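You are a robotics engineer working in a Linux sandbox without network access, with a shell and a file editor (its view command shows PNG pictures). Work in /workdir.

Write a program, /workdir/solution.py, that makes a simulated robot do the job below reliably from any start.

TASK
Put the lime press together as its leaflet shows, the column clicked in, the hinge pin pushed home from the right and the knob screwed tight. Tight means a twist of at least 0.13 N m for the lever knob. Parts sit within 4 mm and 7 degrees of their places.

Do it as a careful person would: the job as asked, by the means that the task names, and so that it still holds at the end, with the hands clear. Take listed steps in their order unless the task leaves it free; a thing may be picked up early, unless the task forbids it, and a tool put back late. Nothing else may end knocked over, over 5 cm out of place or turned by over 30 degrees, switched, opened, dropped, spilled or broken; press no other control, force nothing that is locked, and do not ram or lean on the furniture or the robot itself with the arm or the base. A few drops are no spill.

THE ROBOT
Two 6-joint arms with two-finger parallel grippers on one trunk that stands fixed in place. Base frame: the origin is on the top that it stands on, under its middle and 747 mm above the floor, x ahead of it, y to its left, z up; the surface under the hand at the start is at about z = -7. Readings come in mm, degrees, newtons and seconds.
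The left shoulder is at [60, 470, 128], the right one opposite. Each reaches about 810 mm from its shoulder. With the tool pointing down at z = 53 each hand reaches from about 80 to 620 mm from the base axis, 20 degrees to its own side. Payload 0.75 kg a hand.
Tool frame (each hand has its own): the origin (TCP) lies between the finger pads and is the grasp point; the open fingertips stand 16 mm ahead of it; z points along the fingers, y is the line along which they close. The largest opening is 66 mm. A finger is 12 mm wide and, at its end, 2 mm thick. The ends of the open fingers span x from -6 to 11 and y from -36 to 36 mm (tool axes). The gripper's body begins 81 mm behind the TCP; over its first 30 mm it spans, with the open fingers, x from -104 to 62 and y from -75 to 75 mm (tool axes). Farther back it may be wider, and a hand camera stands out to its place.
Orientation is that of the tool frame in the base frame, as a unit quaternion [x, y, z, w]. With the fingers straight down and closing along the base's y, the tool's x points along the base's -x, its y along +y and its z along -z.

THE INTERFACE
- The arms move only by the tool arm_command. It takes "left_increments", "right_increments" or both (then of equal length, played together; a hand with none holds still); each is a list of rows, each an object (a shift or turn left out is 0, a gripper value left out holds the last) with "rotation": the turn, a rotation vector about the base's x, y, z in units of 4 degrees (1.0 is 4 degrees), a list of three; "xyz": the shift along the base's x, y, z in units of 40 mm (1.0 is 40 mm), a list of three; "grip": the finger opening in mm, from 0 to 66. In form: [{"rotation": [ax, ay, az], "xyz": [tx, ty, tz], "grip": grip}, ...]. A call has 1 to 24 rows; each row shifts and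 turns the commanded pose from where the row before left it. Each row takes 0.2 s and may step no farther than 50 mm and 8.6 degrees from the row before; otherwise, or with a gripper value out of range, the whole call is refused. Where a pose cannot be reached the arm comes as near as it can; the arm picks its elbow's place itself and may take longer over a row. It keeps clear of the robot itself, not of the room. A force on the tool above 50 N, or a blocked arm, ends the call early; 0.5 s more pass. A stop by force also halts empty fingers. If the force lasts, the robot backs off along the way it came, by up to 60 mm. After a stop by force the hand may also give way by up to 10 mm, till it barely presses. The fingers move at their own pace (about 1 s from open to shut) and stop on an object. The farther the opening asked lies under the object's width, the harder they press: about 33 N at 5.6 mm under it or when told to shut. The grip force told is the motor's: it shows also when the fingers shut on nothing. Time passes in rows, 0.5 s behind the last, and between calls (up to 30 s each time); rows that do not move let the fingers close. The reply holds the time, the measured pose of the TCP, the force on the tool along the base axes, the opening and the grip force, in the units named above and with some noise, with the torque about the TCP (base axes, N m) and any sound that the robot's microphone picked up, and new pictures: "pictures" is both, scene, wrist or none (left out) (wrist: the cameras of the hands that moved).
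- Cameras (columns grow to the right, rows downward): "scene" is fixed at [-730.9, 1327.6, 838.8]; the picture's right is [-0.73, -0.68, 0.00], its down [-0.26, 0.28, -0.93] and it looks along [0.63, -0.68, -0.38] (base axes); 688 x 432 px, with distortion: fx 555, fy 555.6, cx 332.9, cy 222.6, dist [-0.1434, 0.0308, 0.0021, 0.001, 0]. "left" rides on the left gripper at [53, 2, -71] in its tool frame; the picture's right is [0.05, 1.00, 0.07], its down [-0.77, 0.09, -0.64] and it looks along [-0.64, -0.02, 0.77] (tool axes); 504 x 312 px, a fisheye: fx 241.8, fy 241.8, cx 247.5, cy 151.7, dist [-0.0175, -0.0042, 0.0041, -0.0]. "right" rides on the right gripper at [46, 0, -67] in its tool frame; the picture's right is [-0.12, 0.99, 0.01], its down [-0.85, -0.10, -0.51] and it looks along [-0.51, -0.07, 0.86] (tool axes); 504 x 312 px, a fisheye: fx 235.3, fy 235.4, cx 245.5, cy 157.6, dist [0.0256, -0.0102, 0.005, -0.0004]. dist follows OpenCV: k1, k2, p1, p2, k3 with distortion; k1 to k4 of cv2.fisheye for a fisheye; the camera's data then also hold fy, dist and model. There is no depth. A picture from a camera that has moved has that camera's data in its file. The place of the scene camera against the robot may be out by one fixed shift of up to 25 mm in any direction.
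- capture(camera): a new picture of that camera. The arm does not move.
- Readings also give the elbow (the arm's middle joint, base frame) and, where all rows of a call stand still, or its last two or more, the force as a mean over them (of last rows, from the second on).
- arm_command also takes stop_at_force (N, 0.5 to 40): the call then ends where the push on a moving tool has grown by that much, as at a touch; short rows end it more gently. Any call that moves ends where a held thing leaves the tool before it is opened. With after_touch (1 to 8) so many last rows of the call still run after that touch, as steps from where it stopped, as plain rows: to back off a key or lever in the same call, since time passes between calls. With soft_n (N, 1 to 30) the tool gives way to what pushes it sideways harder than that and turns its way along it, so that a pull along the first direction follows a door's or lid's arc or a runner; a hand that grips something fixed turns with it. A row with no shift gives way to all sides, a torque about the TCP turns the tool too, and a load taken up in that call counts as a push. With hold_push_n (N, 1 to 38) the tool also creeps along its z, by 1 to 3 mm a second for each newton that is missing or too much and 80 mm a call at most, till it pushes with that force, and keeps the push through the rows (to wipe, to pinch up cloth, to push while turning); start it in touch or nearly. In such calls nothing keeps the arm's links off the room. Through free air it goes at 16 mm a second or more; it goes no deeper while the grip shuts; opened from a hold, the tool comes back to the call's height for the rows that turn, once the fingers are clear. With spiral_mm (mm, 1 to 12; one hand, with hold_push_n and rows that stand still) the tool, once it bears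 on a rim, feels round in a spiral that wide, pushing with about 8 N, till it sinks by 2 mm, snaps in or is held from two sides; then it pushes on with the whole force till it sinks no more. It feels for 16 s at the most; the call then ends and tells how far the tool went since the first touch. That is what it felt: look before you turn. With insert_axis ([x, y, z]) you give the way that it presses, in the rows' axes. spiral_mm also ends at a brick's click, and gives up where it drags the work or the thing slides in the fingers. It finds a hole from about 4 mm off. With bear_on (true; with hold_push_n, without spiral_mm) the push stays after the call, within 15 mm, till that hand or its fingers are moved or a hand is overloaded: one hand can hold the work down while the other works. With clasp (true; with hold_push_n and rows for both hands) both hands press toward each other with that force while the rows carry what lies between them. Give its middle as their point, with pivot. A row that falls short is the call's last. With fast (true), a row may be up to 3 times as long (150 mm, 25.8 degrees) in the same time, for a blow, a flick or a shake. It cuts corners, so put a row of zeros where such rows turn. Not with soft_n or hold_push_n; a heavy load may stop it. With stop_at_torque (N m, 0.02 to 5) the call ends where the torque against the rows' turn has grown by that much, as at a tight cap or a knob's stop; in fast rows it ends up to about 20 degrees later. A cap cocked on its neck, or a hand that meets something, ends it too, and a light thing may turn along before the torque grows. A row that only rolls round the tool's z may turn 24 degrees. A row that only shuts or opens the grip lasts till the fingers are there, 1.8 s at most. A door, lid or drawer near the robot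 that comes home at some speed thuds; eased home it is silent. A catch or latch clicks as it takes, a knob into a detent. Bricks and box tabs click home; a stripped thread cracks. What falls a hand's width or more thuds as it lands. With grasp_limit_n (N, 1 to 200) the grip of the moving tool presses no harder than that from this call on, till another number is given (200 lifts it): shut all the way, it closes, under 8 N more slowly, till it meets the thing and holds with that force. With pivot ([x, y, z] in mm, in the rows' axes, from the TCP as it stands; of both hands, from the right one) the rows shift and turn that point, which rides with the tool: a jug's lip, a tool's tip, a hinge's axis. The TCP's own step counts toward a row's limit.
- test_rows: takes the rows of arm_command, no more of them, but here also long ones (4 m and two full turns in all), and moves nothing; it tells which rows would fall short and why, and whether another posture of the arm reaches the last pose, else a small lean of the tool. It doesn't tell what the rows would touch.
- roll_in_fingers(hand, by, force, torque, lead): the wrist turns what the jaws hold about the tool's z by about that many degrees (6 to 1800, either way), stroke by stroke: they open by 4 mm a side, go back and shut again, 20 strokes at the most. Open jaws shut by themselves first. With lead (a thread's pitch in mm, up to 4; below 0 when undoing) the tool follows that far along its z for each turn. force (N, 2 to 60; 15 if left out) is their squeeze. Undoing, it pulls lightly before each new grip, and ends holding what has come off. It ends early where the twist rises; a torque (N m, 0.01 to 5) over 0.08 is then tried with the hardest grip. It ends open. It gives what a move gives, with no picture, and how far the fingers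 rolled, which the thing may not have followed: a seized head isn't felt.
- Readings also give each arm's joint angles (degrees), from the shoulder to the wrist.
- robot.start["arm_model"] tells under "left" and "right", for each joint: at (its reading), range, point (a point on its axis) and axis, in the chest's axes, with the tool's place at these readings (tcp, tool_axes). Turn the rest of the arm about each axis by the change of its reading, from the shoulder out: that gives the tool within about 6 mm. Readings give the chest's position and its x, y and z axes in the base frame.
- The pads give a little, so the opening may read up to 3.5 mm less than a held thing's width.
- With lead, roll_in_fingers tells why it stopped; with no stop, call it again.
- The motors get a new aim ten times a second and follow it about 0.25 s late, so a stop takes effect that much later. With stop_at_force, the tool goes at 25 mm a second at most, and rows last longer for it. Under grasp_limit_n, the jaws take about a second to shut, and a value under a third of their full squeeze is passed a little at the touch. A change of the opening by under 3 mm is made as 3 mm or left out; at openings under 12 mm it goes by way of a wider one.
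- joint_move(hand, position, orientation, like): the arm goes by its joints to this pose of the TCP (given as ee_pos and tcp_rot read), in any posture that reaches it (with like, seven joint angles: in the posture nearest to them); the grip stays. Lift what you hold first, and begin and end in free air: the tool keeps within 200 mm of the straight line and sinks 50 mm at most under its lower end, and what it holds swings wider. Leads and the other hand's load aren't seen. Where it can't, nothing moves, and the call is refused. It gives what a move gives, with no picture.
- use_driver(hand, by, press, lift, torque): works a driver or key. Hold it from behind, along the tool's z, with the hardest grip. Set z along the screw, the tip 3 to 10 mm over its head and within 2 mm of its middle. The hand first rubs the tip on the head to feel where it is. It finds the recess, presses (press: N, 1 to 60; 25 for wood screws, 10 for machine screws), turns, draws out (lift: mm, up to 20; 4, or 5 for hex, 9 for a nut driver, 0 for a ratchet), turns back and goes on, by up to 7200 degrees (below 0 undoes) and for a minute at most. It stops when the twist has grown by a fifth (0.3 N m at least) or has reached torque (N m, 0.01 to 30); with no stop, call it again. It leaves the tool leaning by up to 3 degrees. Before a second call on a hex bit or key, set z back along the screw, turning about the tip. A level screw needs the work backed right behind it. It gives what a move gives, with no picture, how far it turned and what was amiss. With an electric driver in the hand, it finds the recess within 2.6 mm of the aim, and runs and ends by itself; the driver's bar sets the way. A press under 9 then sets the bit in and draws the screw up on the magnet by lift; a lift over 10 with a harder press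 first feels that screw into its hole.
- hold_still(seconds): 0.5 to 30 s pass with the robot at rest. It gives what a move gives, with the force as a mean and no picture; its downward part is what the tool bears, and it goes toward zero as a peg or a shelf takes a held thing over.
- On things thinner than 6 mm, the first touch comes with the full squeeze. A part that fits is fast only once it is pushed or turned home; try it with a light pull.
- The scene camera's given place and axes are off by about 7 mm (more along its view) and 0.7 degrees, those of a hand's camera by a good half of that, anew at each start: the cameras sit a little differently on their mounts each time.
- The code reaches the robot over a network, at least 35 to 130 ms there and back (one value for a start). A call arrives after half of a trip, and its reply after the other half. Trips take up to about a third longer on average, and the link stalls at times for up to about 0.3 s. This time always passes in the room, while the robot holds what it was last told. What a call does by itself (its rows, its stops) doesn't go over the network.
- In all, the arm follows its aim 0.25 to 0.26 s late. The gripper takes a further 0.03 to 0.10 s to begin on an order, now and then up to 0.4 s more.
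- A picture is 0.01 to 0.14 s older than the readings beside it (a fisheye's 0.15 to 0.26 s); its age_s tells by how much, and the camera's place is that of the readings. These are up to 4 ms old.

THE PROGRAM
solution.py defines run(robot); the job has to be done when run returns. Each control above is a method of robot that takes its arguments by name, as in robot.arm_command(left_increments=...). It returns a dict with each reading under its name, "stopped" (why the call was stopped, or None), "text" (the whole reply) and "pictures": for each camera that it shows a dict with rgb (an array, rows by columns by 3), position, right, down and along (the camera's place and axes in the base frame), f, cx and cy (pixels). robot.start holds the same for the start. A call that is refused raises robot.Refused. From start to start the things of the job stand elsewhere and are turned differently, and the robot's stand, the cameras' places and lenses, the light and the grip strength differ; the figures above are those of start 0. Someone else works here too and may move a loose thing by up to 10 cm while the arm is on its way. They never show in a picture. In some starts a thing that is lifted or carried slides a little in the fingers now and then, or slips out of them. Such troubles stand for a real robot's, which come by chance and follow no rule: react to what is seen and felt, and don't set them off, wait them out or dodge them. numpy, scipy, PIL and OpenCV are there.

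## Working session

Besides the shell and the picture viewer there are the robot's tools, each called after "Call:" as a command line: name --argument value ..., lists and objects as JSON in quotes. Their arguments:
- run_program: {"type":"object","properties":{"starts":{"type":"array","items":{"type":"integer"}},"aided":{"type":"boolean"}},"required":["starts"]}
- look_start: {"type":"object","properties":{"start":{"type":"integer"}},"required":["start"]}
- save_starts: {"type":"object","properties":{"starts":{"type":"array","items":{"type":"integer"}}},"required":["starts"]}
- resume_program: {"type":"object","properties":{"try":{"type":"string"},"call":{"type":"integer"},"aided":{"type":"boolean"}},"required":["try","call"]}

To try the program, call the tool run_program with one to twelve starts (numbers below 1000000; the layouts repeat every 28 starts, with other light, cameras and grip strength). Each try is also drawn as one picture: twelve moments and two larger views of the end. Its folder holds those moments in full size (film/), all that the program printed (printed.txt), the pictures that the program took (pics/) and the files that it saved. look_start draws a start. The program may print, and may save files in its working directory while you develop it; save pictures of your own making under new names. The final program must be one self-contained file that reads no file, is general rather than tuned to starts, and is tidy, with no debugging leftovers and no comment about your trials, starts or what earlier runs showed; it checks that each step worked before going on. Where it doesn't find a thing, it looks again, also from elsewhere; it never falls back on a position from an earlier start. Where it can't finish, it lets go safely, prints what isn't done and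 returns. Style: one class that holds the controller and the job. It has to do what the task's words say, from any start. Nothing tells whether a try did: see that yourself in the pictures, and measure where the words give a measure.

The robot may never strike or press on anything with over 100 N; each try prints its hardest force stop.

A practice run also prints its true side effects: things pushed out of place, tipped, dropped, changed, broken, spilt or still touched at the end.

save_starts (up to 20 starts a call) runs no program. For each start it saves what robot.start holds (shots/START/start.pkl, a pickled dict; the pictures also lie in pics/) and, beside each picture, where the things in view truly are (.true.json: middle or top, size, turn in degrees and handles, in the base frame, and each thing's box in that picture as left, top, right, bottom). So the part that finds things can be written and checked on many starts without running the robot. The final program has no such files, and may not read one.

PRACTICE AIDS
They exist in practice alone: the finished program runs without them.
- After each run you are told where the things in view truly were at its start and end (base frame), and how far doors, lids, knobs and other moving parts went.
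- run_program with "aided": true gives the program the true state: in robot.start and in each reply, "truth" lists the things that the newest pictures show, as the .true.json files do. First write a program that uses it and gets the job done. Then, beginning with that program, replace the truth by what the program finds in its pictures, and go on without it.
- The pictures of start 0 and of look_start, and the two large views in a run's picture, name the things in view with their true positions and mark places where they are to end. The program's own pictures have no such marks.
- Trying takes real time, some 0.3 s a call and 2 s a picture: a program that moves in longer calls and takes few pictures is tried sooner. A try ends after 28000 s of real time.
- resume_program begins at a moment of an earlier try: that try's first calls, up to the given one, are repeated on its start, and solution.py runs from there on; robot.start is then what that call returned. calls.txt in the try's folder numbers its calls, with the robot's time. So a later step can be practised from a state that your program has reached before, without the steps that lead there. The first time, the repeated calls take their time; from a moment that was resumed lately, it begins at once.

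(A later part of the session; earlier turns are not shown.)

```bash
cd /workdir/dev; ./rt 070; ls ../runs | tail -15
```

```text
130: 1061 OK.;
131: 213  the cup has slipped out of the fingers.;346  the holder has slipped out of the fingers.;347  the left arm was stopped: stopped in row 1 (left hand): the held thing left the tool;;639  the cone has slipped out of the fingers.;1400 OK.;
132: 136  the base doesn't slide.;461  the cone isn't where it was.;803  the pin has slipped out of the fingers.;987  the pin is nowhere to be seen.;1083  no hand can turn the pin over.;1245  the pin is nowhere to be seen.;1403  the pin is nowhere to be seen.;1566 !! Giving up, as the pin is nowhere to be seen.  Not fitted: pin, knob;
133: 1133 OK.;
134: 1127 OK.;
135: 1138 OK.;
136: 1212 OK.;
137: 1027 OK.;
138: 181  the base isn't where it was.;1120  the pin isn't home.;1371 OK.;
139: 85  no hand can move the pin.;249  the pin is nowhere to be seen.;435  the fingers have missed the pin.;1571 OK.;
068_start126
068_start127
068_start128
068_start129
069_start123
070_start130
070_start131
070_start132
070_start133
070_start134
070_start135
070_start136
070_start137
070_start138
070_start139
```

```bash
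cd /workdir; wc -l src/*.py; cat dev/lg; cat dev/rt
```

```text
   202 src/a_geometry.py
   139 src/b_solids.py
   192 src/c_parts.py
   130 src/d_fit.py
   138 src/e_calibrate.py
   151 src/f_search.py
   165 src/g_paths.py
    95 src/h_grips.py
   194 src/m_control.py
   137 src/n_seeing.py
   176 src/o_planning.py
   599 src/p_handling.py
   178 src/q_job.py
  2496 total
#!/bin/bash
# lg RUN [from to]
d=$(ls -d /workdir/runs/${1} /workdir/runs/${1}* 2>/dev/null | if [ -d "/workdir/runs/${1}" ] && [ -n "$1" ]; then head -1; else tail -1; fi)
sed 's/  */ /g;s/\[ /[/g;s/ \]/]/g;s/np.float64//g;s/-0\. /0 /g;s/-0\.\]/0]/g;s/\([0-9]\)\. /\1 /g;s/\([0-9]\)\.\]/\1]/g;s/\([[ -]\)0\./\1./g' $d/log.txt | awk -v a=${2:-0} -v b=${3:-99999} '{if ($1 ~ /^[0-9]+$/) n=$1; if (n+0>=a && n+0<=b && ($1!="==" || $2=="end")) print}' | head -${H:-70}
#!/bin/bash
for d in /workdir/runs/$1_*; do echo -n "${d: -3}: "; grep '!!' $d/log.txt | sed 's/!! Trying again, as//; s/!! The lime press is put together/OK/' | cut -c1-90 | tr '\n' ';'; echo; done
```

```bash
cd /workdir/dev; H=120 ./lg 070_start132 740 1000; ls ../runs/070_start132
```

```text
741 m1 lever s0.64/104 [.7 0 -.6 .1 -.2 0]
746 m2 press s0.57/269 [-1.2 .7 .1 0 0 -.4]
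748 adv .9 n1 [0 0 -.8] r0.2 F [1 -14 3]
755 m1 lever s0.61/422 [.1 0 .1 -.1 0 .1]
755 m lever s0.61/421 [0 0 -.1 0 0 0] press s0.56/551 [.7 -1 1.5 0 0 -.3]
755 m lever s0.61/423 [-.1 0 .1 0 .1 0] column s0.61/71 [.3 -.2 .1 0 0 .2]
764 adv .0 n9 [.5 -.2 .1] r0.2 F [1 -12 1]
766 m1 lever s0.65/103 [0 0 -.2 .1 0 -.1]
767 adv .9 n1 [.5 0 -.8] r0.2 F [1 -13 2]
778 adv 3.4 n11 [-.4 -.1 -3] r0.5 F [-1 -5 7]
787 m2 press s0.60/276 [1.9 0 .2 .1 0 .2]
787 m1 lever s0.65/303 [.8 .1 -1.2 1.2 -1 .1]
787 ## fitted lever 787
788 # grasp pin left c2.3 [-4 0 19 0 180 0]
791 m1 pin s0.71/57 [.1 0 .6 0 0 1.7]
798 adv -.2 n6 [-.3 .6 .2] r0.5 F [-2 2 1]
799 grip 19.2 32.9
802 m1 pin s0.62/59 [-1.8 .2 .9 -.2 8.4 -.2]
803 STOPPED stopped in row 17 (left hand): the held thing left the tool; the commanded pose is now the measured one
803 HEARD thud
803 !! Trying again, as the pin has slipped out of the fingers.
813 m2 press s0.55/888 [-.6 -.6 -1.1 -.1 0 .1]
839 m2NO pin s0.33/64 [-1.3 .3 -.1 .2 .5 -3.2]
845 m2NO pin s0.25/11 [-.2 .2 -.2 .6 2.2 -.4]
905 m2NO pin s0.26/65 [.6 1.7 -1.3 -.4 0 -4.1]
911 m3NO pin s0.29/17 [-.3 -5.5 -1.2 .1 .4 -.3]
972 m3NO pin s0.32/7 [-.6 -6.2 -.8 .1 .1 -1.2]
980 m3NO pin s0.22/43 [-3.1 -1.1 -1 0 -.7 -7.7]
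987 m3NO pin s0.34/93 [-1.1 -5.6 4.1 -4 2.4 2.6]
987 !! Trying again, as the pin is nowhere to be seen.
997 m2 press s0.55/885 [.1 .1 -.1 0 0 -.1]
calls.pkl
calls.txt
film
film.png
log.txt
pics
printed.txt
solution.py
state_151.pkl
state_242.pkl
state_295.pkl
state_404.pkl
state_458.pkl
state_497.pkl
state_55.pkl
state_558.pkl
state_636.pkl
state_725.pkl
state_788.pkl
state_86.pkl
state_column_150.pkl
state_column_lined_182.pkl
state_column_taken_165.pkl
state_cone_457.pkl
state_cone_497.pkl
state_cone_lined_533.pkl
state_cone_taken_512.pkl
state_cup_241.pkl
state_cup_lined_276.pkl
state_cup_taken_256.pkl
state_end.pkl
state_funnel_403.pkl
state_funnel_lined_436.pkl
state_funnel_taken_417.pkl
state_head_635.pkl
state_head_lined_666.pkl
state_head_taken_649.pkl
state_holder_294.pkl
state_holder_lined_327.pkl
state_holder_taken_308.pkl
state_lever_724.pkl
state_lever_lined_755.pkl
state_lever_taken_738.pkl
state_pin_1083.pkl
state_pin_787.pkl
state_spring_557.pkl
state_spring_lined_590.pkl
state_spring_taken_571.pkl
state_stock_1083.pkl
state_stock_1245.pkl
state_stock_136.pkl
state_stock_1403.pkl
state_stock_461.pkl
state_stock_803.pkl
state_stock_987.pkl
state_survey.pkl
v
```

```bash
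cd /workdir; cat src/p_handling.py
```

```text
    # ------------------------------------------------------------ measuring from close by

    def hands(self):
        return [body_of(hand_shape(round(self.opening(hand))), self.tool(hand)) for hand in HANDS]

    def measure(self, views, spreads, blurs):
        """Fits the named things to the views, as the first view's hand sees them, and returns the fitted copies.

        The name "press" stands for all that has been put together so far, but for what has play in the hinge.
        """
        bodies, named = [], list(spreads)
        for name, spread in spreads.items():
            known = self.things["base" if name == "press" else name]
            shape, pose, about = known.shape, known.pose, None
            if name == "press":
                rigid = [part for part in self.done if part not in HINGED]
                shape, named = press_shape(tuple(rigid), self.scale), named + rigid
            elif known.hand:
                about, pinch = self.tool(known.hand) @ shift(*PAD), known.pinch.tool @ shift(*PAD)
                pose = about @ from_six(to_six(inverse(about) @ pose @ pinch) * (1, 0, 1, 0, 1, 0)) @ inverse(pinch)
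            bodies.append(body_of(shape, pose, np.array(spread), about, known.hand))
        others = [body for name, body in self.things.items() if name not in named]
        self.fitted = fit(views, bodies, others + self.hands(), blurs, views[0].hand)
        return bodies

    def adopt(self, name, pose):
        if name == "press":
            move = pose @ inverse(self.things["base"].pose)
            for part in self.done:
                self.things[part].pose = move @ self.things[part].pose if part in HINGED else pose @ self.in_press(part)
        else:
            body = self.things[name]
            body.pose = pose
            if body.hand:
                body.grip = inverse(self.tool(body.hand)) @ pose

    def refit(self, views, spreads, blurs=(6, 3, 1.5)):
        found = self.measure(views, spreads, blurs)
        for name, body in zip(spreads, found):
            self.adopt(name, body.pose)
        return found[0]

    def watch_post(self, hand, point, sight, reserved=(), distances=(40, 70, 110, 160)):
        """A posture in which the hand sees the point along about this heading, clear of the reserved clouds."""
        other, options = OTHER[hand], []
        cloud = np.concatenate([self.obstacles(hand), *(points.T for points in reserved)], axis=1)
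        screens = [body for body in (self.hands()[HANDS.index(other)], self.load(other)) if body]
        screens = np.concatenate([apply(body.pose, body.shape.faces) for body in screens])
        for way, tilt, distance in itertools.product(range(0, 360, 15), (0, 15, 30, 45), distances):
            focus = TIP + distance * turn("y", -20)[:3, 2]
            q = joints_for(hand, shift(*point) @ turn("z", way) @ turn("y", -tilt) @ DOWN @ shift(*-focus), 8)
            cost = strain(q) + 8 * np.sin(np.radians(way - sight)) ** 2 + distance / 40 + abs(tilt - 35) / 15
            options.append((cost, way, q))
        for cost, way, q in sorted(options, key=lambda option: option[0]):
            if cost < np.inf and arm_room(hand, q, OPEN, cloud, self.table) > 28:
                if not hidden(screens, (forward(hand, q) @ self.mount[hand])[:3, 3], point[None] - 20 * UP)[0]:
                    return Record(hand=hand, posture=q, sight=way)
        return Record(hand=hand, posture=PARKED[hand], sight=sight)

    def view_from(self, post):
        self.travel(post.hand, post.posture)
        if self.opening(post.hand) < OPEN - 5:
            self.set_grip(post.hand, OPEN)
        return self.look(post.hand)

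    def confirm(self, views, name, spread, guesses=(), least=CLEAR):
        """Fits a thing to the views, if need be from other guesses too.  Returns whether it is plainly there."""
        before = self.things["base" if name == "press" else name].pose
        best = self.measure(views, {name: spread}, (6, 3, 1.5))[0]
        if norm(step_between(before, best.pose)[:3]) > 3:
            best = max(self.measure(views, {name: spread}, (3, 1.5))[0], best, key=lambda body: body.support)
        bar = best.support + 0.06
        for guess in (before, *guesses):
            if best.support < PLAINLY:
                self.adopt(name, guess)
                other = self.refit(views, {name: spread}, (12, 6, 3, 1.5))
                if other.support > bar:
                    best, bar = other, other.support
        if name == "knob" and not (best.hand or self.in_line(name)):
            best.pose = turned_by_hole(views, best)
        self.adopt(name, best.pose if best.support > least else before)
        return best.support > least

    def find_in_hand(self, name, views=None):
        """Measures how the held part lies in the fingers, in which it may have slid or swung."""
        body = self.things[name]
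        views, pad = views or [self.look(body.hand)], self.tool(body.hand) @ shift(*PAD)
        slips = [shift(z=0), shift(z=7), *(turn("y", angle) for angle in (12, -12, 25, -25, 38, -38))]
        as_taken = inverse(body.pinch.tool @ shift(*PAD))
        return self.confirm(views, name, IN_HAND, [pad @ slip @ as_taken for slip in slips])

    def has_given_way(self, name):
        """Whether the held part has swung or slid in the fingers since it was last measured."""
        before = self.things[name].pose
        self.find_in_hand(name)
        if norm(self.nose(name) - self.nose(name, before)) > 3:
            return True
        self.adopt(name, before)
        return False

    def find_guide(self, name, views):
        """Measures what a part is fitted to: the press, or the lever, which may swing aside on it."""
        if GUIDES[name][0] != "lever":
            return self.confirm(views, "press", ON_TABLE)
        return self.confirm(views, "lever", AT_REST, [self.seat("lever") @ turn("z", swing) for swing in (0, 4, -4)])

    def find_on_guide(self, name, views, least=CLEAR):
        """Looks for a part all along its way into its seat."""
        before, outs = self.things[name].pose, np.arange(0, self.depth(name), 6 + self.depth(name) / 25)
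        guesses = [shift(*-out * self.way_in(name)) @ self.seat(name) for out in outs]
        if self.confirm(views, name, LOOSE, guesses, least) and self.in_line(name):
            return True
        self.adopt(name, before)
        return False

    def find_again(self, name):
        """Looks for a part round its last place and then all over the table, and makes sure of it from close by."""
        body = self.things[name]
        last, place = body.pose, flat(apply(body.pose, body.shape.core))

        def promise(other):
            return other.merit + 0.1 * (other.pose[2, 2] > 0.98) - abs(flat(other.pose[:3, 3]) - place) / 2500

        for swing in (0, 4, -6):
            area = WORK_AREA if swing else place + 250 * np.array([-1 - 1j, 1 + 1j])
            views = self.survey(swing) if swing else self.views_round(at_height(place, self.table))
            found = [other for tipped in (False, True) for other in self.sightings(name, views, area, tipped)]
            for other in sorted((other for other in found if other.support > SURE), key=promise)[:-4:-1]:
                body.pose, spread = other.pose, AT_REST if other.pose[2, 2] > 0.98 else LOOSE
                if self.confirm(self.close_views(name), name, spread, least=BEYOND_DOUBT):
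                    return
            body.pose = last
        raise RuntimeError(f"the {name} is nowhere to be seen")

    def views_round(self, point):
        views = []
        for hand in HANDS:
            self.park(OTHER[hand])
            posts = [self.watch_post(hand, point, sight, distances=(170, 230)) for sight in (30, 90, 150)]
            views += [self.view_from(post) for post in {tuple(post.posture): post for post in posts}.values()]
        return views

    def close_views(self, name):
        middle = apply(self.things[name].pose, self.shape(name).middle)
        hand = min(HANDS, key=lambda arm: norm(middle - SHOULDER[arm]))
        self.park(OTHER[hand])
        post = self.watch_post(hand, middle, heading(middle - SHOULDER[hand]), distances=(70, 110, 160))
        return [self.view_from(post), self.view_from(self.watch_post(hand, middle, post.sight + 90))]

    def press_views(self, hands):
        middle = apply(self.things["base"].pose, press_shape(tuple(self.done), self.scale).middle)
        return [self.view_from(self.watch_post(hand, middle, sight, distances=(120, 170, 230)))
                for hand, sight in zip(hands, (135, 45))]

    # ------------------------------------------------------------ taking and leaving

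    def grasp(self, name, way, spread=AT_REST):
        """Looks at a part from just above it, goes down and shuts the fingers on it."""
        hand, body = way.hand, self.things[name]
        body.pose = way.start
        self.failed_grips.append(body.pose @ way.grip.tool)
        self.travel(hand, joints_for(hand, body.pose @ way.grip.tool @ shift(z=-BACK_OFF)), OPEN)
        if not self.confirm([self.look(hand)], name, spread) or norm(step_between(way.start, body.pose)[3:]) > 30:
            raise RuntimeError(f"the {name} isn't where it was")
        tool = body.pose @ way.grip.tool
        self.set_grip(hand, way.grip.opening)
        if self.advance(hand, tool, tool[:3, 2], step=12, patience=20) < 4:
            self.note_lead(hand)
            self.set_grip(hand, 0, grasp_limit_n=200)
        if not -4 < self.opening(hand) - way.grip.width < 2.5:
            self.let_go(hand)
            raise RuntimeError(f"the fingers have missed the {name}")
        body.hand, body.pinch, self.failed_grips = hand, way.grip, []
        self.adopt(name, body.pose)

    def take(self, name, way):
        on_press, nose = self.in_line(name), self.nose(name)
        self.park(OTHER[way.hand])
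        self.grasp(name, way)
        start = self.tool(way.hand)
        if on_press:
            self.adopt("press", shift(*self.nose(name) - nose) @ self.things["base"].pose)
            if not self.threaded(name):
                self.withdraw(name, self.depth(name) + 22, 6)
        else:
            self.glide(way.hand, shift(z=LIFT + 15 * (name == "column")) @ start)
        if not self.find_in_hand(name):
            if not on_press:
                self.advance(way.hand, start, -UP, step=10, patience=16)
                self.let_go(way.hand)
            raise RuntimeError(f"the {name} hasn't come along")

    def pass_on(self, name, plan):
        """Holds a part out for the other hand, which takes it over."""
        body = self.things[name]
        giver = body.hand
        self.travel(giver, joints_for(giver, plan.pose @ inverse(body.grip)))
        self.find_in_hand(name)
        body.hand, plan.start = None, body.pose @ plan.spin
        try:
            self.grasp(name, plan, LOOSE)
        finally:
            body.hand = body.hand or giver
        self.let_go(giver)
        self.park(giver)
        self.find_in_hand(name)

    def open_fingers(self, hand):
        self.relax(hand)
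        if self.load(hand):
            self.load(hand).hand = None
        self.set_grip(hand, self.opening(hand) + 8)

    def let_go(self, hand):
        self.open_fingers(hand)
        self.glide(hand, self.tool(hand) @ shift(z=-BACK_OFF))
        self.set_grip(hand, OPEN)

    def put_down(self, name, goal):
        """Stands the held part on the table."""
        body = self.things[name]
        hand, tool = body.hand, goal @ inverse(body.grip)
        self.travel(hand, joints_for(hand, shift(z=LIFT) @ tool))
        self.find_in_hand(name)
        tool = goal @ inverse(body.grip)
        self.advance(hand, shift(z=4) @ tool, -UP, body.pose[:3, 3], 18, 22)
        self.advance(hand, shift(z=-7) @ tool, -UP, body.pose[:3, 3], 2, 4)
        self.let_go(hand)
        if not self.confirm([self.look(hand)], name, AT_REST, [goal]):
            raise RuntimeError(f"the {name} hasn't stayed where it was put")

    def slide_base(self, path):
        """Slides the base, which is too heavy to lift, along the path, with a new grip wherever that is needed."""
        cloud, body = self.obstacles(without=["base"]), self.things["base"]

        def distance(pose):
            return norm(step_between(body.pose, pose) * (1, 1, 0, 0, 0, 2))

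        def stretch(way):
            postures = (joints_for(way.hand, pose @ way.grip.tool @ shift(z=back), 5)
                        for pose in path for back in (0, -BACK_OFF))
            return len(list(itertools.takewhile(
                lambda q: strain(q) < 4 and arm_room(way.hand, q, OPEN, cloud, self.table) > 16, postures))) // 2

        for _ in range(6):
            options = [(stretch(way), way) for way in self.ways("base", body.pose, cloud)[:24]]
            count, way = max(options, key=lambda option: option[0], default=(0, None))
            if count < 2 or distance(path[-1]) < 11:
                return
            self.park(OTHER[way.hand])
            self.grasp("base", way)
            stations = np.array([step_between(body.pose, pose) for pose in path[:count]]) * (1, 1, 0, 0, 0, 1)
            stations[:, 5], start = np.unwrap(stations[:, 5], period=360), body.pose
            stations = np.repeat(stations, [2] * (count - 1) + [4], axis=0)
            ahead = [stepped(start, step) for step in ndimage.uniform_filter1d(stations, 4, axis=0, mode="nearest")]
            while ahead:
                self.drag(way.hand, ahead[0] @ inverse(body.grip))
                del ahead[:1 + np.argmin([distance(pose) for pose in ahead])]
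            self.let_go(way.hand)
            body.pose = self.on_table(body.pose)
            self.confirm([self.look(way.hand)], "press", ON_TABLE)
            path = [body.pose, *path[min(count, len(path) - 1):]]

    def drag(self, hand, goal):
        """Pulls up to the goal in short steps, so that what sticks doesn't jump far, and then bears some of it."""
        way, last = step_between(self.tool(hand), goal) * (1, 1, 0, 0, 0, 1.7), np.inf
        for _ in range(14):
            here = self.tool(hand)
            miss = step_between(here, goal) * (1, 1, 0.5, 0.3, 0.3, 1)
            size = max(norm(miss[:3]), 1.3 * norm(miss[3:]))
            if size < 5 or miss @ unit(way) < 2:
                return
            ease, last = (size > last - 1) * np.clip(self.reply[hand + "_force"][2] + 7, 0, 4), size
            if self.nudge(hand, stepped(here, miss * min(0.9, 6 / size)),
                          press=self.pressing(hand, ease * UP, apply(here, PAD))):
                break
        raise RuntimeError("the base doesn't slide")

    # ------------------------------------------------------------ fitting parts together

    def way_in(self, name):
        return self.seat(name)[:3, 0] if name == "pin" else -self.seat(name)[:3, 2]

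    def depth(self, name):
        return self.scale * GUIDES[name][1]

    def nose(self, name, pose=None):
        point = self.scale * np.array(NOSES.get(name, (0, 0, 0)))
< truncated lines 289-330 >
...art's way."""
        mouth = self.nose(name, self.seat(name)) - min(self.depth(name), self.off_seat(name)[0]) * self.way_in(name)
        sight = earlier.sight + 90 if earlier else heading(self.things["base"].pose[:2, 0])
        return self.watch_post(OTHER[self.things[name].hand], mouth, sight, self.sweep(name)[:None if earlier else 1])

    def line_up(self, name):
        """Holds a part just before its guide."""
        hand, depth = self.things[name].hand, self.depth(name)
        self.travel(hand, joints_for(hand, self.tool_for(name, depth + 22)))
        self.find_in_hand(name)
        if not self.find_guide(name, [self.look(hand), self.view_from(self.side_post(name))]):
            raise RuntimeError(f"the {GUIDES[name][0]} isn't where it was")
        self.glide(hand, self.tool_for(name, depth + 16))
        self.feed(name, depth + 10, 4, 10)
        self.compare(name)
        self.note_lead(hand)

    def compare(self, name):
        """Measures a held part against its guide from three sides."""
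        post = self.side_post(name)
        views = [self.look(self.things[name].hand), self.view_from(post), self.view_from(self.side_post(name, post))]
        if not self.find_in_hand(name, views):
            raise RuntimeError(f"the {name} doesn't show in the fingers")
        guide = GUIDES[name][0]
        self.refit(views, {name: IN_HAND, guide if guide in HINGED else "press": ON_TABLE}, (6, 3, 2))
        self.refit(views, {name: IN_HAND, guide: IN_PLAY}, (2, 1, 0.7))

    def enter(self, name):
        """Feeds the held part past the ledges of its guide.  Where it catches, it feels round or tries anew."""
        hand, way, along = self.things[name].hand, self.way_in(name), self.things["base"].pose[:3, 0]
        guide, axes = self.things[GUIDES[name][0]], np.array([along, np.cross(way, along)])
        ledge, *close = LEDGES[name]
        past = self.depth(name) - self.scale * ledge - 2
        for attempt, peck in enumerate(PECKS):
            self.feed(name, past - 2.5, 1.5, 3.5, peck @ axes)
            if self.off_seat(name)[0] > past and attempt % 2 and name != "knob":
                self.feel_round(hand, way)
                self.compare(name)
                self.feed(name, past - 2.5, 1.5, 3.5, steer=0.2)
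            if self.off_seat(name)[0] <= past and (name in ROUND or not self.has_given_way(name)):
                felt = axes @ step_between(self.tool_for(name, 0), self.tool(hand))[:3] * close
                guide.pose = shift(*felt @ axes) @ guide.pose
                return
            self.ease_back(name)
        raise RuntimeError(f"the {name} catches on the {GUIDES[name][0]}")

    def withdraw(self, name, out, step):
        """Draws the held part straight back till it is that far out of its seat."""
        hand, back = self.things[name].hand, -self.way_in(name)
        self.relax(hand)
        goal = shift(*(out - self.off_seat(name)[0]) * back) @ self.tool(hand)
        self.advance(hand, goal, back, step=step, patience=14, steer=0.5)

    def ease_back(self, name):
        """Frees a part that has caught, measures it anew, and takes a run-up."""
        self.withdraw(name, self.off_seat(name)[0] + 6, 2.5)
        self.compare(name)
        if self.feed(name, self.off_seat(name)[0] - 2, 1.5, 10, steer=0.5) < 1:
            self.note_lead(self.things[name].hand)

    def lower(self, name):
        """Takes the held part down its guide till it bears on its seat.  Where it jams, it is eased back first.

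        The spring slides the last bit by itself: pressed on the holder, it would rock the cone off its ledge.
        """
        steer = 0.2 if self.depth(name) > 27 else 1.0
        for step in (6, 3, 3, 2):
            self.feed(name, 14, step, 9, steer=steer)
            self.feed(name, SHORT[name] if name == "spring" else -4, 2, 4, steer=steer)
            if self.off_seat(name)[0] < 2.5 + SHORT.get(name, 0):
                return
            self.ease_back(name)
        if not self.threaded(name):
            raise RuntimeError(f"the {name} jams on the {GUIDES[name][0]}")

    def inspect(self, name, hand):
        """Makes sure that a part that the hand has left sits in its seat."""
        left, middle = self.things[name].pose, apply(self.seat(name), self.shape(name).core)
        post = self.watch_post(OTHER[hand], middle, heading(self.things["base"].pose[:2, 1]), distances=(70, 110, 160))
        views = [self.look(hand), self.view_from(post)]
        self.find_guide(name, views)
        self.adopt(name, self.seat(name))
        if not self.confirm(views, name, IN_SEAT, [left, shift(z=7) @ self.seat(name)]):
            raise RuntimeError(f"the {name} doesn't show in its place")
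        out, aside, angle = self.off_seat(name)
        if abs(out) > 4.5 if name == "knob" else abs(out) > 3.5 or aside > 3.5 or angle > 5:
            raise RuntimeError(f"the {name} is off its seat")

    # ------------------------------------------------------------ the column, the pin and the knob

    def click_column(self):
        """Presses the column straight down, harder and harder, till it snaps in."""
        hand = self.things["column"].hand
        start = self.tool(hand)
        for _ in range(20):
            here = self.tool(hand)
            if self.clicked or self.reply[hand + "_force"][2] > 44:
                break
            upright = stepped(here, step_between(here, start) * (0.5, 0.5, 0, 0.6, 0.6, 0.6))
            if self.nudge(hand, upright, press=self.pressing(hand, -2.5 * UP, self.nose("column"))):
                break
        self.wait(1)
        if not self.clicked:
            raise RuntimeError("the column doesn't click in")

    def start_pin(self):
        """Brings the pin's tip into the lever's hole, under the eyes of both cameras."""
        hand, depth, post = self.things["pin"].hand, self.depth("pin"), self.side_post("pin")
        for _ in range(5):
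            for out, step in ((depth + 3, 2), (depth - 4, 1.5)):
                self.feed("pin", out, step, 6)
                views = [self.look(hand), self.view_from(post)]
                self.refit(views, {"press": ON_TABLE, "lever": AT_REST, "pin": IN_HAND}, (4, 2, 1))
            out, aside, _ = self.off_seat("pin")
            if out < depth - 1.8 and aside < 2.5:
                return
            self.withdraw("pin", depth + 7, 2.5)
        raise RuntimeError("the pin doesn't find its hole")

    def back_press(self, hand):
        """Sets the shut fingers against the head's collar across from the pin, where they leave the lever free."""
        way, options = self.way_in("pin"), []
        cloud = np.concatenate([self.obstacles(hand, ["head", "column", "pin"]), self.sweep("pin")[1].T], axis=1)
        spot = self.things["head"].pose @ shift(*self.scale * np.array([0, -14.75, 22]))
        for side, tilt, roll in itertools.product(range(15, 166, 25), (45, 60, 72, 82), range(0, 360, 45)):
            slant = turn("z", side) @ turn("y", -tilt) @ DOWN @ turn("z", roll)
            tool = spot @ slant @ shift(*-TIP)
            q = joints_for(hand, tool, 8)
            if slant[1, 2] > 0.45 and strain(q) < 12:
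                squeeze = max(12 - arm_room(hand, q, 0, cloud, self.table), 0) / 2
                options.append((strain(q) + squeeze ** 2 - 3 * slant[1, 2] - slant[2, 0], tool))
        if not options:
            raise RuntimeError("no hand can back the press")
        tool = min(options, key=lambda option: option[0])[1]
        self.set_grip(hand, 0)
        self.travel(hand, joints_for(hand, shift(*18 * way) @ tool))
        self.advance(hand, shift(*2 * way) @ tool, -way, step=4, patience=10)
        self.note_lead(hand)

    def drive_pin(self):
        """Twists the tight pin half way through the hinge under a push, which the other hand answers.

        The lever follows the pin, so the pin is also what holds the lever's hole in line with the column's.
        """
        hand, way, nose = self.things["pin"].hand, self.way_in("pin"), shift(*self.nose("pin"))
        other, needed, depths = OTHER[hand], self.off_seat("pin")[0] - 0.5 * self.depth("pin"), [0.0, 0.0]
        in_line = shift(*step_between(self.seat("pin"), self.things["base"].pose @ self.in_press("pin"))[:3])
        starts = {arm: self.tool(arm) for arm in HANDS}

        def went(arm):
            return (apply(self.tool(arm), PAD) - apply(starts[arm], PAD)) @ way

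        def lag(arm):
            return norm(forward(arm, self.aim[arm])[:3, 3] - self.reply[arm + "_ee_pos"])

        for count, angle in enumerate((0, 5, 10, 5, 0, -5, -10, -5) * 20):
            twisted = in_line @ nose @ from_six(np.r_[0, 0, 0, angle * way]) @ inverse(nose) @ starts[hand]
            ahead = went(hand) + depths[-1] - depths[-2] - in_line[:3, 3] @ way
            stopped = self.nudge(hand, shift(*ahead * way) @ twisted)
            for arm, force in ((other, -0.7), (hand, 0.8)) if count < 10 and max(map(lag, HANDS)) < 45 else ():
                harder = self.pressing(arm, force * way, apply(self.tool(arm), PAD))
                stopped = stopped or self.command(arm, [self.aim[arm] + harder])
            depths.append(went(hand) - went(other))
            stalled = count > 40 and depths[-1] - depths[-33] < 0.7
            if stopped or stalled or abs(went(other)) > 12 or depths[-1] > needed:
                break
        for share in (1 / 5, 1 / 4, 1 / 3, 1 / 2, 1):
            for arm in HANDS:
                at_ease = read_joints(self.reply, arm) + self.lead[arm]
                self.command(arm, [self.aim[arm] + share * (at_ease - self.aim[arm])])
        self.glide(other, shift(*25 * way) @ self.tool(other))

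    def pinch_pin(self):
        """Squeezes the pin home between two fingertips, which stay above the hole that it comes out of."""
        lever, head, rise = self.things["lever"], self.scale * PIN_HEAD, self.scale * 5.8
        home = head + 2 * self.scale * CHEEK_Y
        for _ in range(5):
            grips = [shift(z=self.scale * HINGE_Z) @ turn("y", tilt) @ turn("z", side) @ DOWN @ shift(*-TIP - rise * UP)
                     for tilt in range(-45, 46, 15) for side in (0, 180)]
            tools = [lever.pose @ shift(y=(head + self.off_seat("pin")[0]) / 2) @ grip for grip in grips]
            cloud = self.obstacles(without=["pin"])
            (_, index), hand = min(((easiest(hand, tools, UP, OPEN, cloud, self.table), hand) for hand in HANDS),
                                   key=lambda option: option[0][0])
            if index is None:
                break
            self.park(OTHER[hand])
            self.travel(hand, joints_for(hand, tools[index] @ shift(z=-25)), OPEN)
            views = [self.look(hand)]
            self.refit(views, {"lever": ON_TABLE})
            if not self.find_on_guide("pin", views) or home + self.off_seat("pin")[0] > OPEN - 4:
                raise RuntimeError("the pin hasn't gone in")
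            tool = lever.pose @ shift(y=(head + self.off_seat("pin")[0]) / 2 - 1) @ grips[index]
            self.advance(hand, tool, tool[:3, 2], step=5)
            self.set_grip(hand, 0, grasp_limit_n=200)
            self.wait(3)
            excess = self.opening(hand) - home
            self.let_go(hand)
            if excess > -1.5:
                self.adopt("pin", self.seat("pin") @ shift(-excess))
            if abs(excess) < 1.5:
                return
            rise += 1.5 * np.sign(excess)
        raise RuntimeError("the pin isn't home")

    def roll(self, hand, angle, pace):
        """Rolls the wrist to this angle, and returns the twist that the fingers then give."""
        aim = self.aim[hand]
        self.command(hand, list(np.linspace(aim, np.r_[aim[:5], angle], int(2 + abs(angle - aim[5]) / pace))[1:]))
        return -self.tool(hand)[:3, 2] @ self.reply[hand + "_torque"]

    def stroke(self, hand, angles, squeeze, enough):
        """Takes the knob anew and turns it through the wrist's angles till the twist is enough.  Returns the twists."""
        knob, twists = self.things["knob"], []
        self.set_grip(hand, knob.pinch.width + 16)
        self.roll(hand, angles[0], 23)
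        for _ in range(2):
            guesses = [shift(*at_height(9 * 1j ** k, 0)) @ knob.pose for k in range(4)]
            if not self.confirm([self.look(hand)], "knob", ON_STUD, guesses):
                raise RuntimeError("the knob isn't where it was")
            here = self.tool(hand)
            goal = knob.pose @ turn("z", heading(-here[:3, 0] @ knob.pose[:3, :3])) @ knob.pinch.tool
            if norm(step_between(here, goal)[:3]) < 2:
                break
            self.nudge(hand, goal)
        self.set_grip(hand, 0, grasp_limit_n=squeeze)
        knob.hand, place = hand, knob.pose
        self.adopt("knob", place)
        self.nudge(hand, shift(z=-1) @ self.tool(hand))
        for angle in angles[1:]:
            twists.append(self.roll(hand, angle, 11))
            if twists[-1] > enough:
                break
        self.roll(hand, self.aim[hand][5] - max(twists[-1], 0) / JOINT_STIFFNESS[5], 11)
        knob.hand, knob.pose = None, place
        return twists

    def start_knob(self, hand):
        """Sets the knob on its stud, and gives it the first turn, which makes it stay there."""
        self.feed("knob", 0, 1.5, 3.5)
        self.knob_on_stud = True
        self.park(OTHER[hand])
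        self.set_grip(hand, 0, grasp_limit_n=10)
        self.roll(hand, 165, 11)

    def screw_knob(self, hand):
        """Runs the knob down with a grip so light that it slips before the press turns, and tightens it."""
        self.open_fingers(hand)
        self.adopt("knob", shift(z=self.off_seat("knob")[0]) @ self.seat("knob"))
        snug, squeeze = False, 20
        for count in range(18):
            if snug or self.stroke(hand, [-165, *np.linspace(-155, 165, 10)], 10, 0.1)[-1] > 0.1 or count > 8:
                twists = self.stroke(hand, np.arange(0, 25, 2), squeeze, 3 * TIGHT)
                if max(twists) > 3 * TIGHT or sorted(twists)[-3] > 1.8 * TIGHT:
                    return
                snug = np.mean(twists[-5:]) > 0.1
                squeeze += 5 if snug else 0
        raise RuntimeError("the knob doesn't get tight")

    def straighten_lever(self, hand):
        """Takes the lever, which the twist has swung aside, back to the middle of its play by the knob."""
        self.set_grip(hand, 0, grasp_limit_n=8)
        for _ in range(3):
            views = self.press_views([OTHER[hand]] * 2)
            if self.confirm(views, "press", ON_TABLE) and self.find_guide("knob", views):
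                across = self.things["base"].pose[:3, 1]
                back = -self.scale * STUD_X * (self.things["lever"].pose[:3, 0] @ across) * across
                if norm(back) < 2.5:
                    return
                self.advance(hand, shift(*back) @ self.tool(hand), unit(back), step=2, patience=12)
                self.note_lead(hand)
```

```bash
cd /workdir; cat src/q_job.py src/o_planning.py
```

```text
    # ------------------------------------------------------------ the job

    def shift_part(self, name, move):
        if not move:
            raise RuntimeError(f"no hand can move the {name}")
        self.take(name, move)
        self.put_down(name, move.goal)

    def fetch(self, name):
        """Takes a part with a grip that suits its seat, if need be by way of another place or the other hand."""
        base, body = self.things["base"].pose, self.things[name]
        limit = self.fitting_cost(name, base, None) + DETOUR[name] + 1
        for _ in range(3):
            cloud = self.obstacles(without=[name])
            ways = self.ways(name, body.pose, cloud)
            move = self.best_move(name, ways, self.seat(name), cloud, True)
            aside = None if move and (move.cost < limit or self.in_line(name)) else self.move_aside(name, base)
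            if move and not (aside and aside.cost + aside.onward + DETOUR[name] < move.cost):
                self.take(name, move)
                body.spin = move.spin
                return
            if aside:
                self.shift_part(name, aside)
            elif self.turn_over(name, ways):
                return
        raise RuntimeError(f"no grip brings the {name} to its seat")

    def turn_over(self, name, ways):
        """Passes a part from hand to hand.  Returns whether it is then ready for its seat; else it is stood upright."""
        plan = self.best_pass(name, ways[:16])
        if plan:
            self.take(name, plan.giver)
            plan = self.best_pass(name, [self.way_held(name)])
        if not plan:
            raise RuntimeError(f"no hand can turn the {name} over")
        self.pass_on(name, plan)
        if plan.onward:
            self.things[name].spin = inverse(self.seat(name)) @ plan.onward.start
        else:
            self.set_down(name)
        return bool(plan.onward)

    def explore(self):
        """Finds all the parts, with another survey from other places while one is missing."""
        for swing in (0, 6, -6):
            views = self.survey(swing)
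            self.calibrate_on(views)
            self.find_surroundings(views)
            self.find_small_parts(views, [name for name in SEATS if name not in self.things])
            missing = [name for name in ("base", "rack", *SEATS) if name not in self.things]
            if not missing:
                return
        raise RuntimeError("can't find the " + ", the ".join(missing))

    def persist(self, name, step, *arguments):
        """Does a step with a part.  After a mishap it takes stock and tries again."""
        for attempt in range(ATTEMPTS):
            try:
                if attempt:
                    self.take_stock(name)
                return step(*arguments)
            except RuntimeError as trouble:
                if attempt == ATTEMPTS - 1:
                    raise
                print(f"Trying again, as {trouble}.")

    def take_stock(self, name):
        """Gets the hands clear, and finds out where the press and this part are."""
        if self.things[name].hand:
            self.set_down(name)
        for hand in HANDS:
            self.travel(hand, raised(hand, self.joints(hand), 60))
            self.travel(hand, PARKED[hand], OPEN)
        body, base = self.things[name], self.things["base"]
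        near, on_press = name != "base" and self.in_line(name, 45), inverse(base.pose) @ body.pose
        moved = not self.confirm(self.press_views(HANDS), "press", ON_TABLE, least=BEYOND_DOUBT)
        if moved:
            self.find_again("base")
            for part in self.done:
                self.things[part].pose = base.pose @ self.in_press(part)
        if near:
            body.pose = base.pose @ on_press
            views = self.close_views(name)
            near = self.find_guide(name, views) and self.find_on_guide(name, views, BEYOND_DOUBT)
        self.knob_on_stud = near and name == "knob"
        if name != "base" and not near:
            self.find_again(name)
        if moved and name == "column":
            self.place_base()

    def set_down(self, name):
        """Lets a held part go where it stays by itself; else draws it off the press and stands it on the table."""
        if name == "base" or self.threaded(name):
            self.let_go(self.things[name].hand)
            return
        if self.in_line(name):
            self.withdraw(name, self.depth(name) + 22, 6)
        self.park(OTHER[self.things[name].hand])
        move = self.move_aside(name, self.things["base"].pose)
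        if not move:
            raise RuntimeError(f"there is no place for the {name}")
        self.put_down(name, move.goal)

    def place_base(self):
        """Slides the base to where both arms can work on it, after clearing its way."""
        site = self.site_for_press()
        if self.on_brink("pin"):
            site.blocking = ["pin", *(name for name in site.blocking if name != "pin")]
        for name in site.blocking:
            self.persist(name, self.clear_away, name, site.path)
        self.slide_base(site.path)

    def on_brink(self, name):
        """Whether a part lies at the rack's edge, where the least jolt may set it rolling."""
        body = self.things[name]
        place = flat(apply(body.pose, [body.shape.core]))
        return under(self.things["rack"], place, 8)[0] and not under(self.things["rack"], place, -8)[0]

    def clear_away(self, name, path):
        self.shift_part(name, self.move_aside(name, path[-1], path))

    def fit_part(self, name):
        body = self.things[name]
        if not (name == "pin" and self.threaded(name) and self.off_seat(name)[0] < 0.62 * self.depth(name)):
            self.fetch(name)
        hand = body.hand
        if not self.threaded(name):
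            self.line_up(name)
            if name in LEDGES:
                self.enter(name)
            if name == "knob":
                self.start_knob(hand)
        if name == "pin":
            if hand:
                self.start_pin()
                self.back_press(OTHER[hand])
                self.drive_pin()
                self.let_go(hand)
            self.pinch_pin()
        elif name == "knob":
            self.screw_knob(hand)
            self.straighten_lever(hand)
            self.let_go(hand)
            self.inspect(name, hand)
        else:
            self.lower(name)
            if name == "column":
                self.click_column()
            self.let_go(hand)
            if name != "column":
                self.inspect(name, hand)
        self.done.append(name)
        self.adopt("press", self.things["base"].pose)

    def build(self):
        try:
            self.explore()
            self.persist("base", self.place_base)
            for name in SEATS:
                self.persist(name, self.fit_part, name)
            print("The lime press is put together.")
        except (RuntimeError, self.robot.Refused) as trouble:
            print(f"Giving up, as {trouble}.  Not fitted:", ", ".join(name for name in SEATS if name not in self.done))
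        self.clear_hands()

    def clear_hands(self):
        for hand in HANDS:
            try:
                for name in [name for name, body in self.things.items() if body.hand == hand]:
                    self.set_down(name)
                self.park(hand)
            except (RuntimeError, self.robot.Refused) as trouble:
                print(f"The {hand} hand isn't clear, as {trouble}.")


def run(robot):
    PressBuilder(robot).build()
    # ------------------------------------------------------------ planning

    def in_press(self, name):
        return in_press(name, self.scale)

    def seat(self, name):
        """Where a part belongs, going by the part that guides it."""
        guide = GUIDES[name][0]
        return self.things[guide].pose @ inverse(self.in_press(guide)) @ self.in_press(name)

    def reach(self, hand, name, pose, grip, cloud, seated=False, limit=np.inf):
        """The cost of taking or leaving a part at a pose with a grip, and the part's turn that suits this best."""
        way = -pose[:3, 0] if seated and name == "pin" else UP
        if seated and name == "pin" and way[1] * np.sign(SHOULDER[hand][1]) < -0.15:
            return np.inf, None  # The arm that backs the press would have to cross this one.
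        short = SHORT.get(name, 0) * seated
        lift = self.scale * GUIDES[name][1] + 22 - short if seated else LIFT + 15 * (name == "column")
        poses = [pose @ spin for spin in symmetries(name, self.scale)]
        for failed in () if seated else self.failed_grips:
            poses = [pose for pose in poses if np.abs((pose @ grip.tool - failed) / (0.3, 0.3, 0.3, 25)).max() > 1]
        tools = [shift(*short * way) @ pose @ grip.tool for pose in poses]
        opening = min(grip.width + 6, OPEN) if seated else grip.opening
        cost, index = easiest(hand, tools, lift * way, opening, cloud, self.table, limit, name == "head")
        return cost, None if index is None else poses[index]

    def ways(self, name, pose, cloud, seated=False):
        """The hands and grips that can take a part from a pose or leave it there, the easiest first."""
        ways = []
        for hand, grip in itertools.product(HANDS, grips_for(name, self.scale)):
            if not seated or grip.cost < SHIFT_ONLY:
                cost, turned = self.reach(hand, name, pose, grip, cloud, seated)
                if turned is not None:
                    ways.append(Record(hand=hand, grip=grip, start=turned, cost=cost + grip.cost))
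        return sorted(ways, key=lambda way: way.cost)

    def way_held(self, name):
        body = self.things[name]
        return Record(hand=body.hand, grip=Record(**{**vars(body.pinch), "tool": inverse(body.grip)}), cost=0)

    def best_move(self, name, ways, goal, cloud, seated=False, limit=np.inf):
        """The best of the ways to take a part that also bring it to the goal, or None."""
        best = None
        for way in ways:
            if way.cost < limit and (not seated or way.grip.cost < SHIFT_ONLY):
                cost, turned = self.reach(way.hand, name, goal, way.grip, cloud, seated, limit - way.cost)
                if turned is not None:
                    limit = way.cost + cost
                    best = Record(**{**vars(way), "cost": limit, "spin": inverse(goal) @ turned, "goal": turned})
        return best

    def press_before(self, name, base):
        """Points on the press, as far as it is built before this part, and on what stays round it."""
        earlier = ["base", *SEATS][:list(SEATS).index(name) + 1]
        clouds = [apply(base @ self.in_press(other), self.shape(other).cloud).T for other in earlier]
        return np.concatenate([self.obstacles(without=["base", *SEATS]), *clouds], axis=1)

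    def site_for_press(self):
        """A path for the base to where both arms can work on the press, and the parts that lie in its way."""
        loose = [name for name in SEATS if name != "column"]
        fixed = self.obstacles(without=["base", *loose]).T
        clouds = [apply(self.things[name].pose, self.shape(name).cloud) for name in loose]
        routes = slides(self.things["base"], [fixed[fixed[:, 2] < self.table + 100], *clouds])
        ways = {name: self.ways(name, self.things[name].pose, self.after(name)) for name in SEATS}
        effort = routes.steps / 6 + 2 * (routes.steps > 0) + 999 * (routes.met & 1)
        effort += sum(DETOUR[name] * (routes.met >> bit & 1) for bit, name in enumerate(loose, 1))
        effort += (np.maximum(210 - np.abs(routes.origins), 0) / 30) ** 2
        stretch = 0
        for hand, ahead, easy in (("left", BOWL_X, 560), ("left", 0, 540), ("right", 0, 490), ("right", STUD_X, 430)):
            reach = np.abs(routes.origins + ahead * routes.turns - flat(SHOULDER[hand]))
            stretch += (np.maximum(reach - easy, 0) / 40) ** 2
        sites = []
        for node in np.argsort(effort + stretch)[:4000]:
            if len(sites) < 36 and effort[node] < 99 and all(
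                    np.hypot(abs(routes.origins[node] - routes.origins[site.node]) / 55,
                             abs(routes.turns[node] - routes.turns[site.node]) / 0.33) > 1 for site in sites):
                site = Record(node=node, path=[], cost=effort[node],
                              blocking=[name for bit, name in enumerate(loose, 1) if routes.met[node] >> bit & 1])
                while node >= 0:
                    site.path.insert(0, shift(*at_height(routes.origins[node], self.table))
                                     @ turn("z", np.angle(routes.turns[node], deg=True)))
                    node = routes.before[node]
                self.rate_site(site, ways, min((other.cost for other in sites), default=np.inf))
                sites.append(site)
        return min(sites, key=lambda site: site.cost)

    def after(self, name):
        """Points on what still lies about when it is this part's turn."""
        return self.obstacles(without=["base", *SEATS][:list(SEATS).index(name) + 2])

    def rate_site(self, site, ways, limit):
        """Adds the cost of fitting the parts at a site, and notes those that the press would hem in."""
        base = site.path[-1]
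        for name in SEATS:
            if site.cost < limit:
                site.cost += self.fitting_cost(name, base, None if name in site.blocking else ways[name])
        for name in SEATS:
            if site.cost < limit and ways[name] and name not in site.blocking:
                cloud = np.concatenate([self.after(name), *(self.press_before(name, base @ turn("z", off))
                                                            for off in (-5, 5))], axis=1)
                cramped = self.ways(name, self.things[name].pose, cloud)
                if not cramped or cramped[0].cost > ways[name][0].cost + DETOUR[name]:
                    site.blocking.append(name)
                    site.cost += DETOUR[name]

    def fitting_cost(self, name, base, ways):
        """How hard it is to fit a part to a press at this pose: in one of these ways, or else by a detour."""
        seat, cloud = base @ self.in_press(name), self.press_before(name, base)
        any_way = [Record(hand=hand, grip=grip, cost=grip.cost)
                   for grip in grips_for(name, self.scale) for hand in HANDS]
        best = self.best_move(name, any_way, seat, cloud, True)
        if not best or ways is None:
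            return best.cost if best else 100
        direct = self.best_move(name, ways, seat, cloud, True, best.cost + DETOUR[name])
        return direct.cost if direct else best.cost + DETOUR[name]

    def move_aside(self, name, base, path=()):
        """The best move that stands a part off the path, where it can be taken for a press at this pose."""
        cloud = np.concatenate([self.obstacles(without=[name]),
                                *(apply(pose, self.shape("base").cloud[::3]).T for pose in path[::-3])], axis=1)
        body = self.things[name]
        taking = [self.way_held(name)] if body.hand else self.ways(name, body.pose, self.obstacles(without=[name]))
        seating = self.ways(name, base @ self.in_press(name), self.press_before(name, base), True)
        taking, seating = ([way for hand in HANDS for way in [way for way in ways if way.hand == hand][:6]]
                           for ways in (taking, seating))
        here, best, limit = flat(self.things[name].pose[:3, 3]), None, np.inf
        for place in sorted(lattice(120 - 480j, 560 + 330j, 30).ravel(), key=lambda place: abs(place - here)):
            for yaw in range(0, 360, 360 if name in ROUND else 30) if taking and seating else ():
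                toll = abs(place - here) / 200
                if toll + min(way.cost for way in taking) + min(way.cost for way in seating) > limit - 0.5:
                    break
                goal = shift(*at_height(place, self.table)) @ turn("z", yaw) @ resting_poses(name, self.scale)[0]
                room = part_room(self.shape(name), goal, cloud)
                toll += (FAR - room) / 12
                onward = room > 18 and self.best_move(name, seating, goal, cloud, limit=limit - toll)
                move = onward and self.best_move(name, taking, goal, cloud, limit=limit - toll - onward.cost)
                if move:
                    best, limit = move, toll + onward.cost + move.cost
                    best.onward = onward.cost
        return best

    def best_pass(self, name, givers):
        """The best of these ways to hold a part out so that the other hand can take it with a better grip, or None."""
        cloud, options = self.obstacles(without=[name]), []
        # How the round knob lies in the fingers hardly shows, so the table has to set it upright.
        seating = [] if name == "knob" else self.ways(name, self.seat(name), cloud, True)
        seating = {(way.hand, id(way.grip)): way for way in seating}
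        grips = [grip for grip in grips_for(name, self.scale) if grip.cost < SHIFT_ONLY]
        for giver, grip, spin in itertools.product(givers, grips, symmetries(name, self.scale, 30)):
            onward = seating.get((OTHER[giver.hand], id(grip)))
            angle = angle_between(giver.grip.tool[:3, 2], (spin @ grip.tool)[:3, 2])
            cost = giver.cost + (onward.cost if onward else grip.cost + 12) + ((angle - 115) / 30) ** 2
            options.append(Record(cost=cost, giver=giver, hand=OTHER[giver.hand], grip=grip, spin=spin, onward=onward))
        for option in sorted(options, key=lambda option: option.cost):
            given, taken = option.giver.grip, option.spin @ option.grip.tool
            fingers = np.concatenate([apply(given.tool, hand_cloud(round(given.width) + more)) for more in (0, 8)]).T
            if all(hand_fits(taken @ shift(z=-back), opening, fingers, 3) for back, opening in (
                    (0, option.grip.width), (0, option.grip.opening), (20, option.grip.opening), (BACK_OFF, OPEN))):
                option.pose = self.meeting(name, {option.giver.hand: given.tool, option.hand: taken}, cloud)
                if option.pose is not None:
                    return option
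        return None

    def meeting(self, name, tools, cloud):
        """The pose of a part that suits both arms best for holding it with these tools, or None."""
        options = []
        for pose in meeting_poses(tools["left"], tools["right"]):
            pose = shift(*pose[:3, 3] - apply(pose, self.shape(name).middle)) @ pose
            postures = [(hand, joints_for(hand, pose @ tools[hand] @ shift(z=-back), 8))
                        for hand in HANDS for back in (0, BACK_OFF)]
            options.append((sum(strain(q, True) for _, q in postures) / 2 + pose[2, 3] / 100, pose, postures))
        for cost, pose, postures in sorted(options, key=lambda option: option[0]):
            if cost < 16 and part_room(self.shape(name), pose, cloud) > 30 and all(
                    arm_room(hand, q, OPEN, cloud, self.table) > 30 for hand, q in postures):
                return pose
        return None
```

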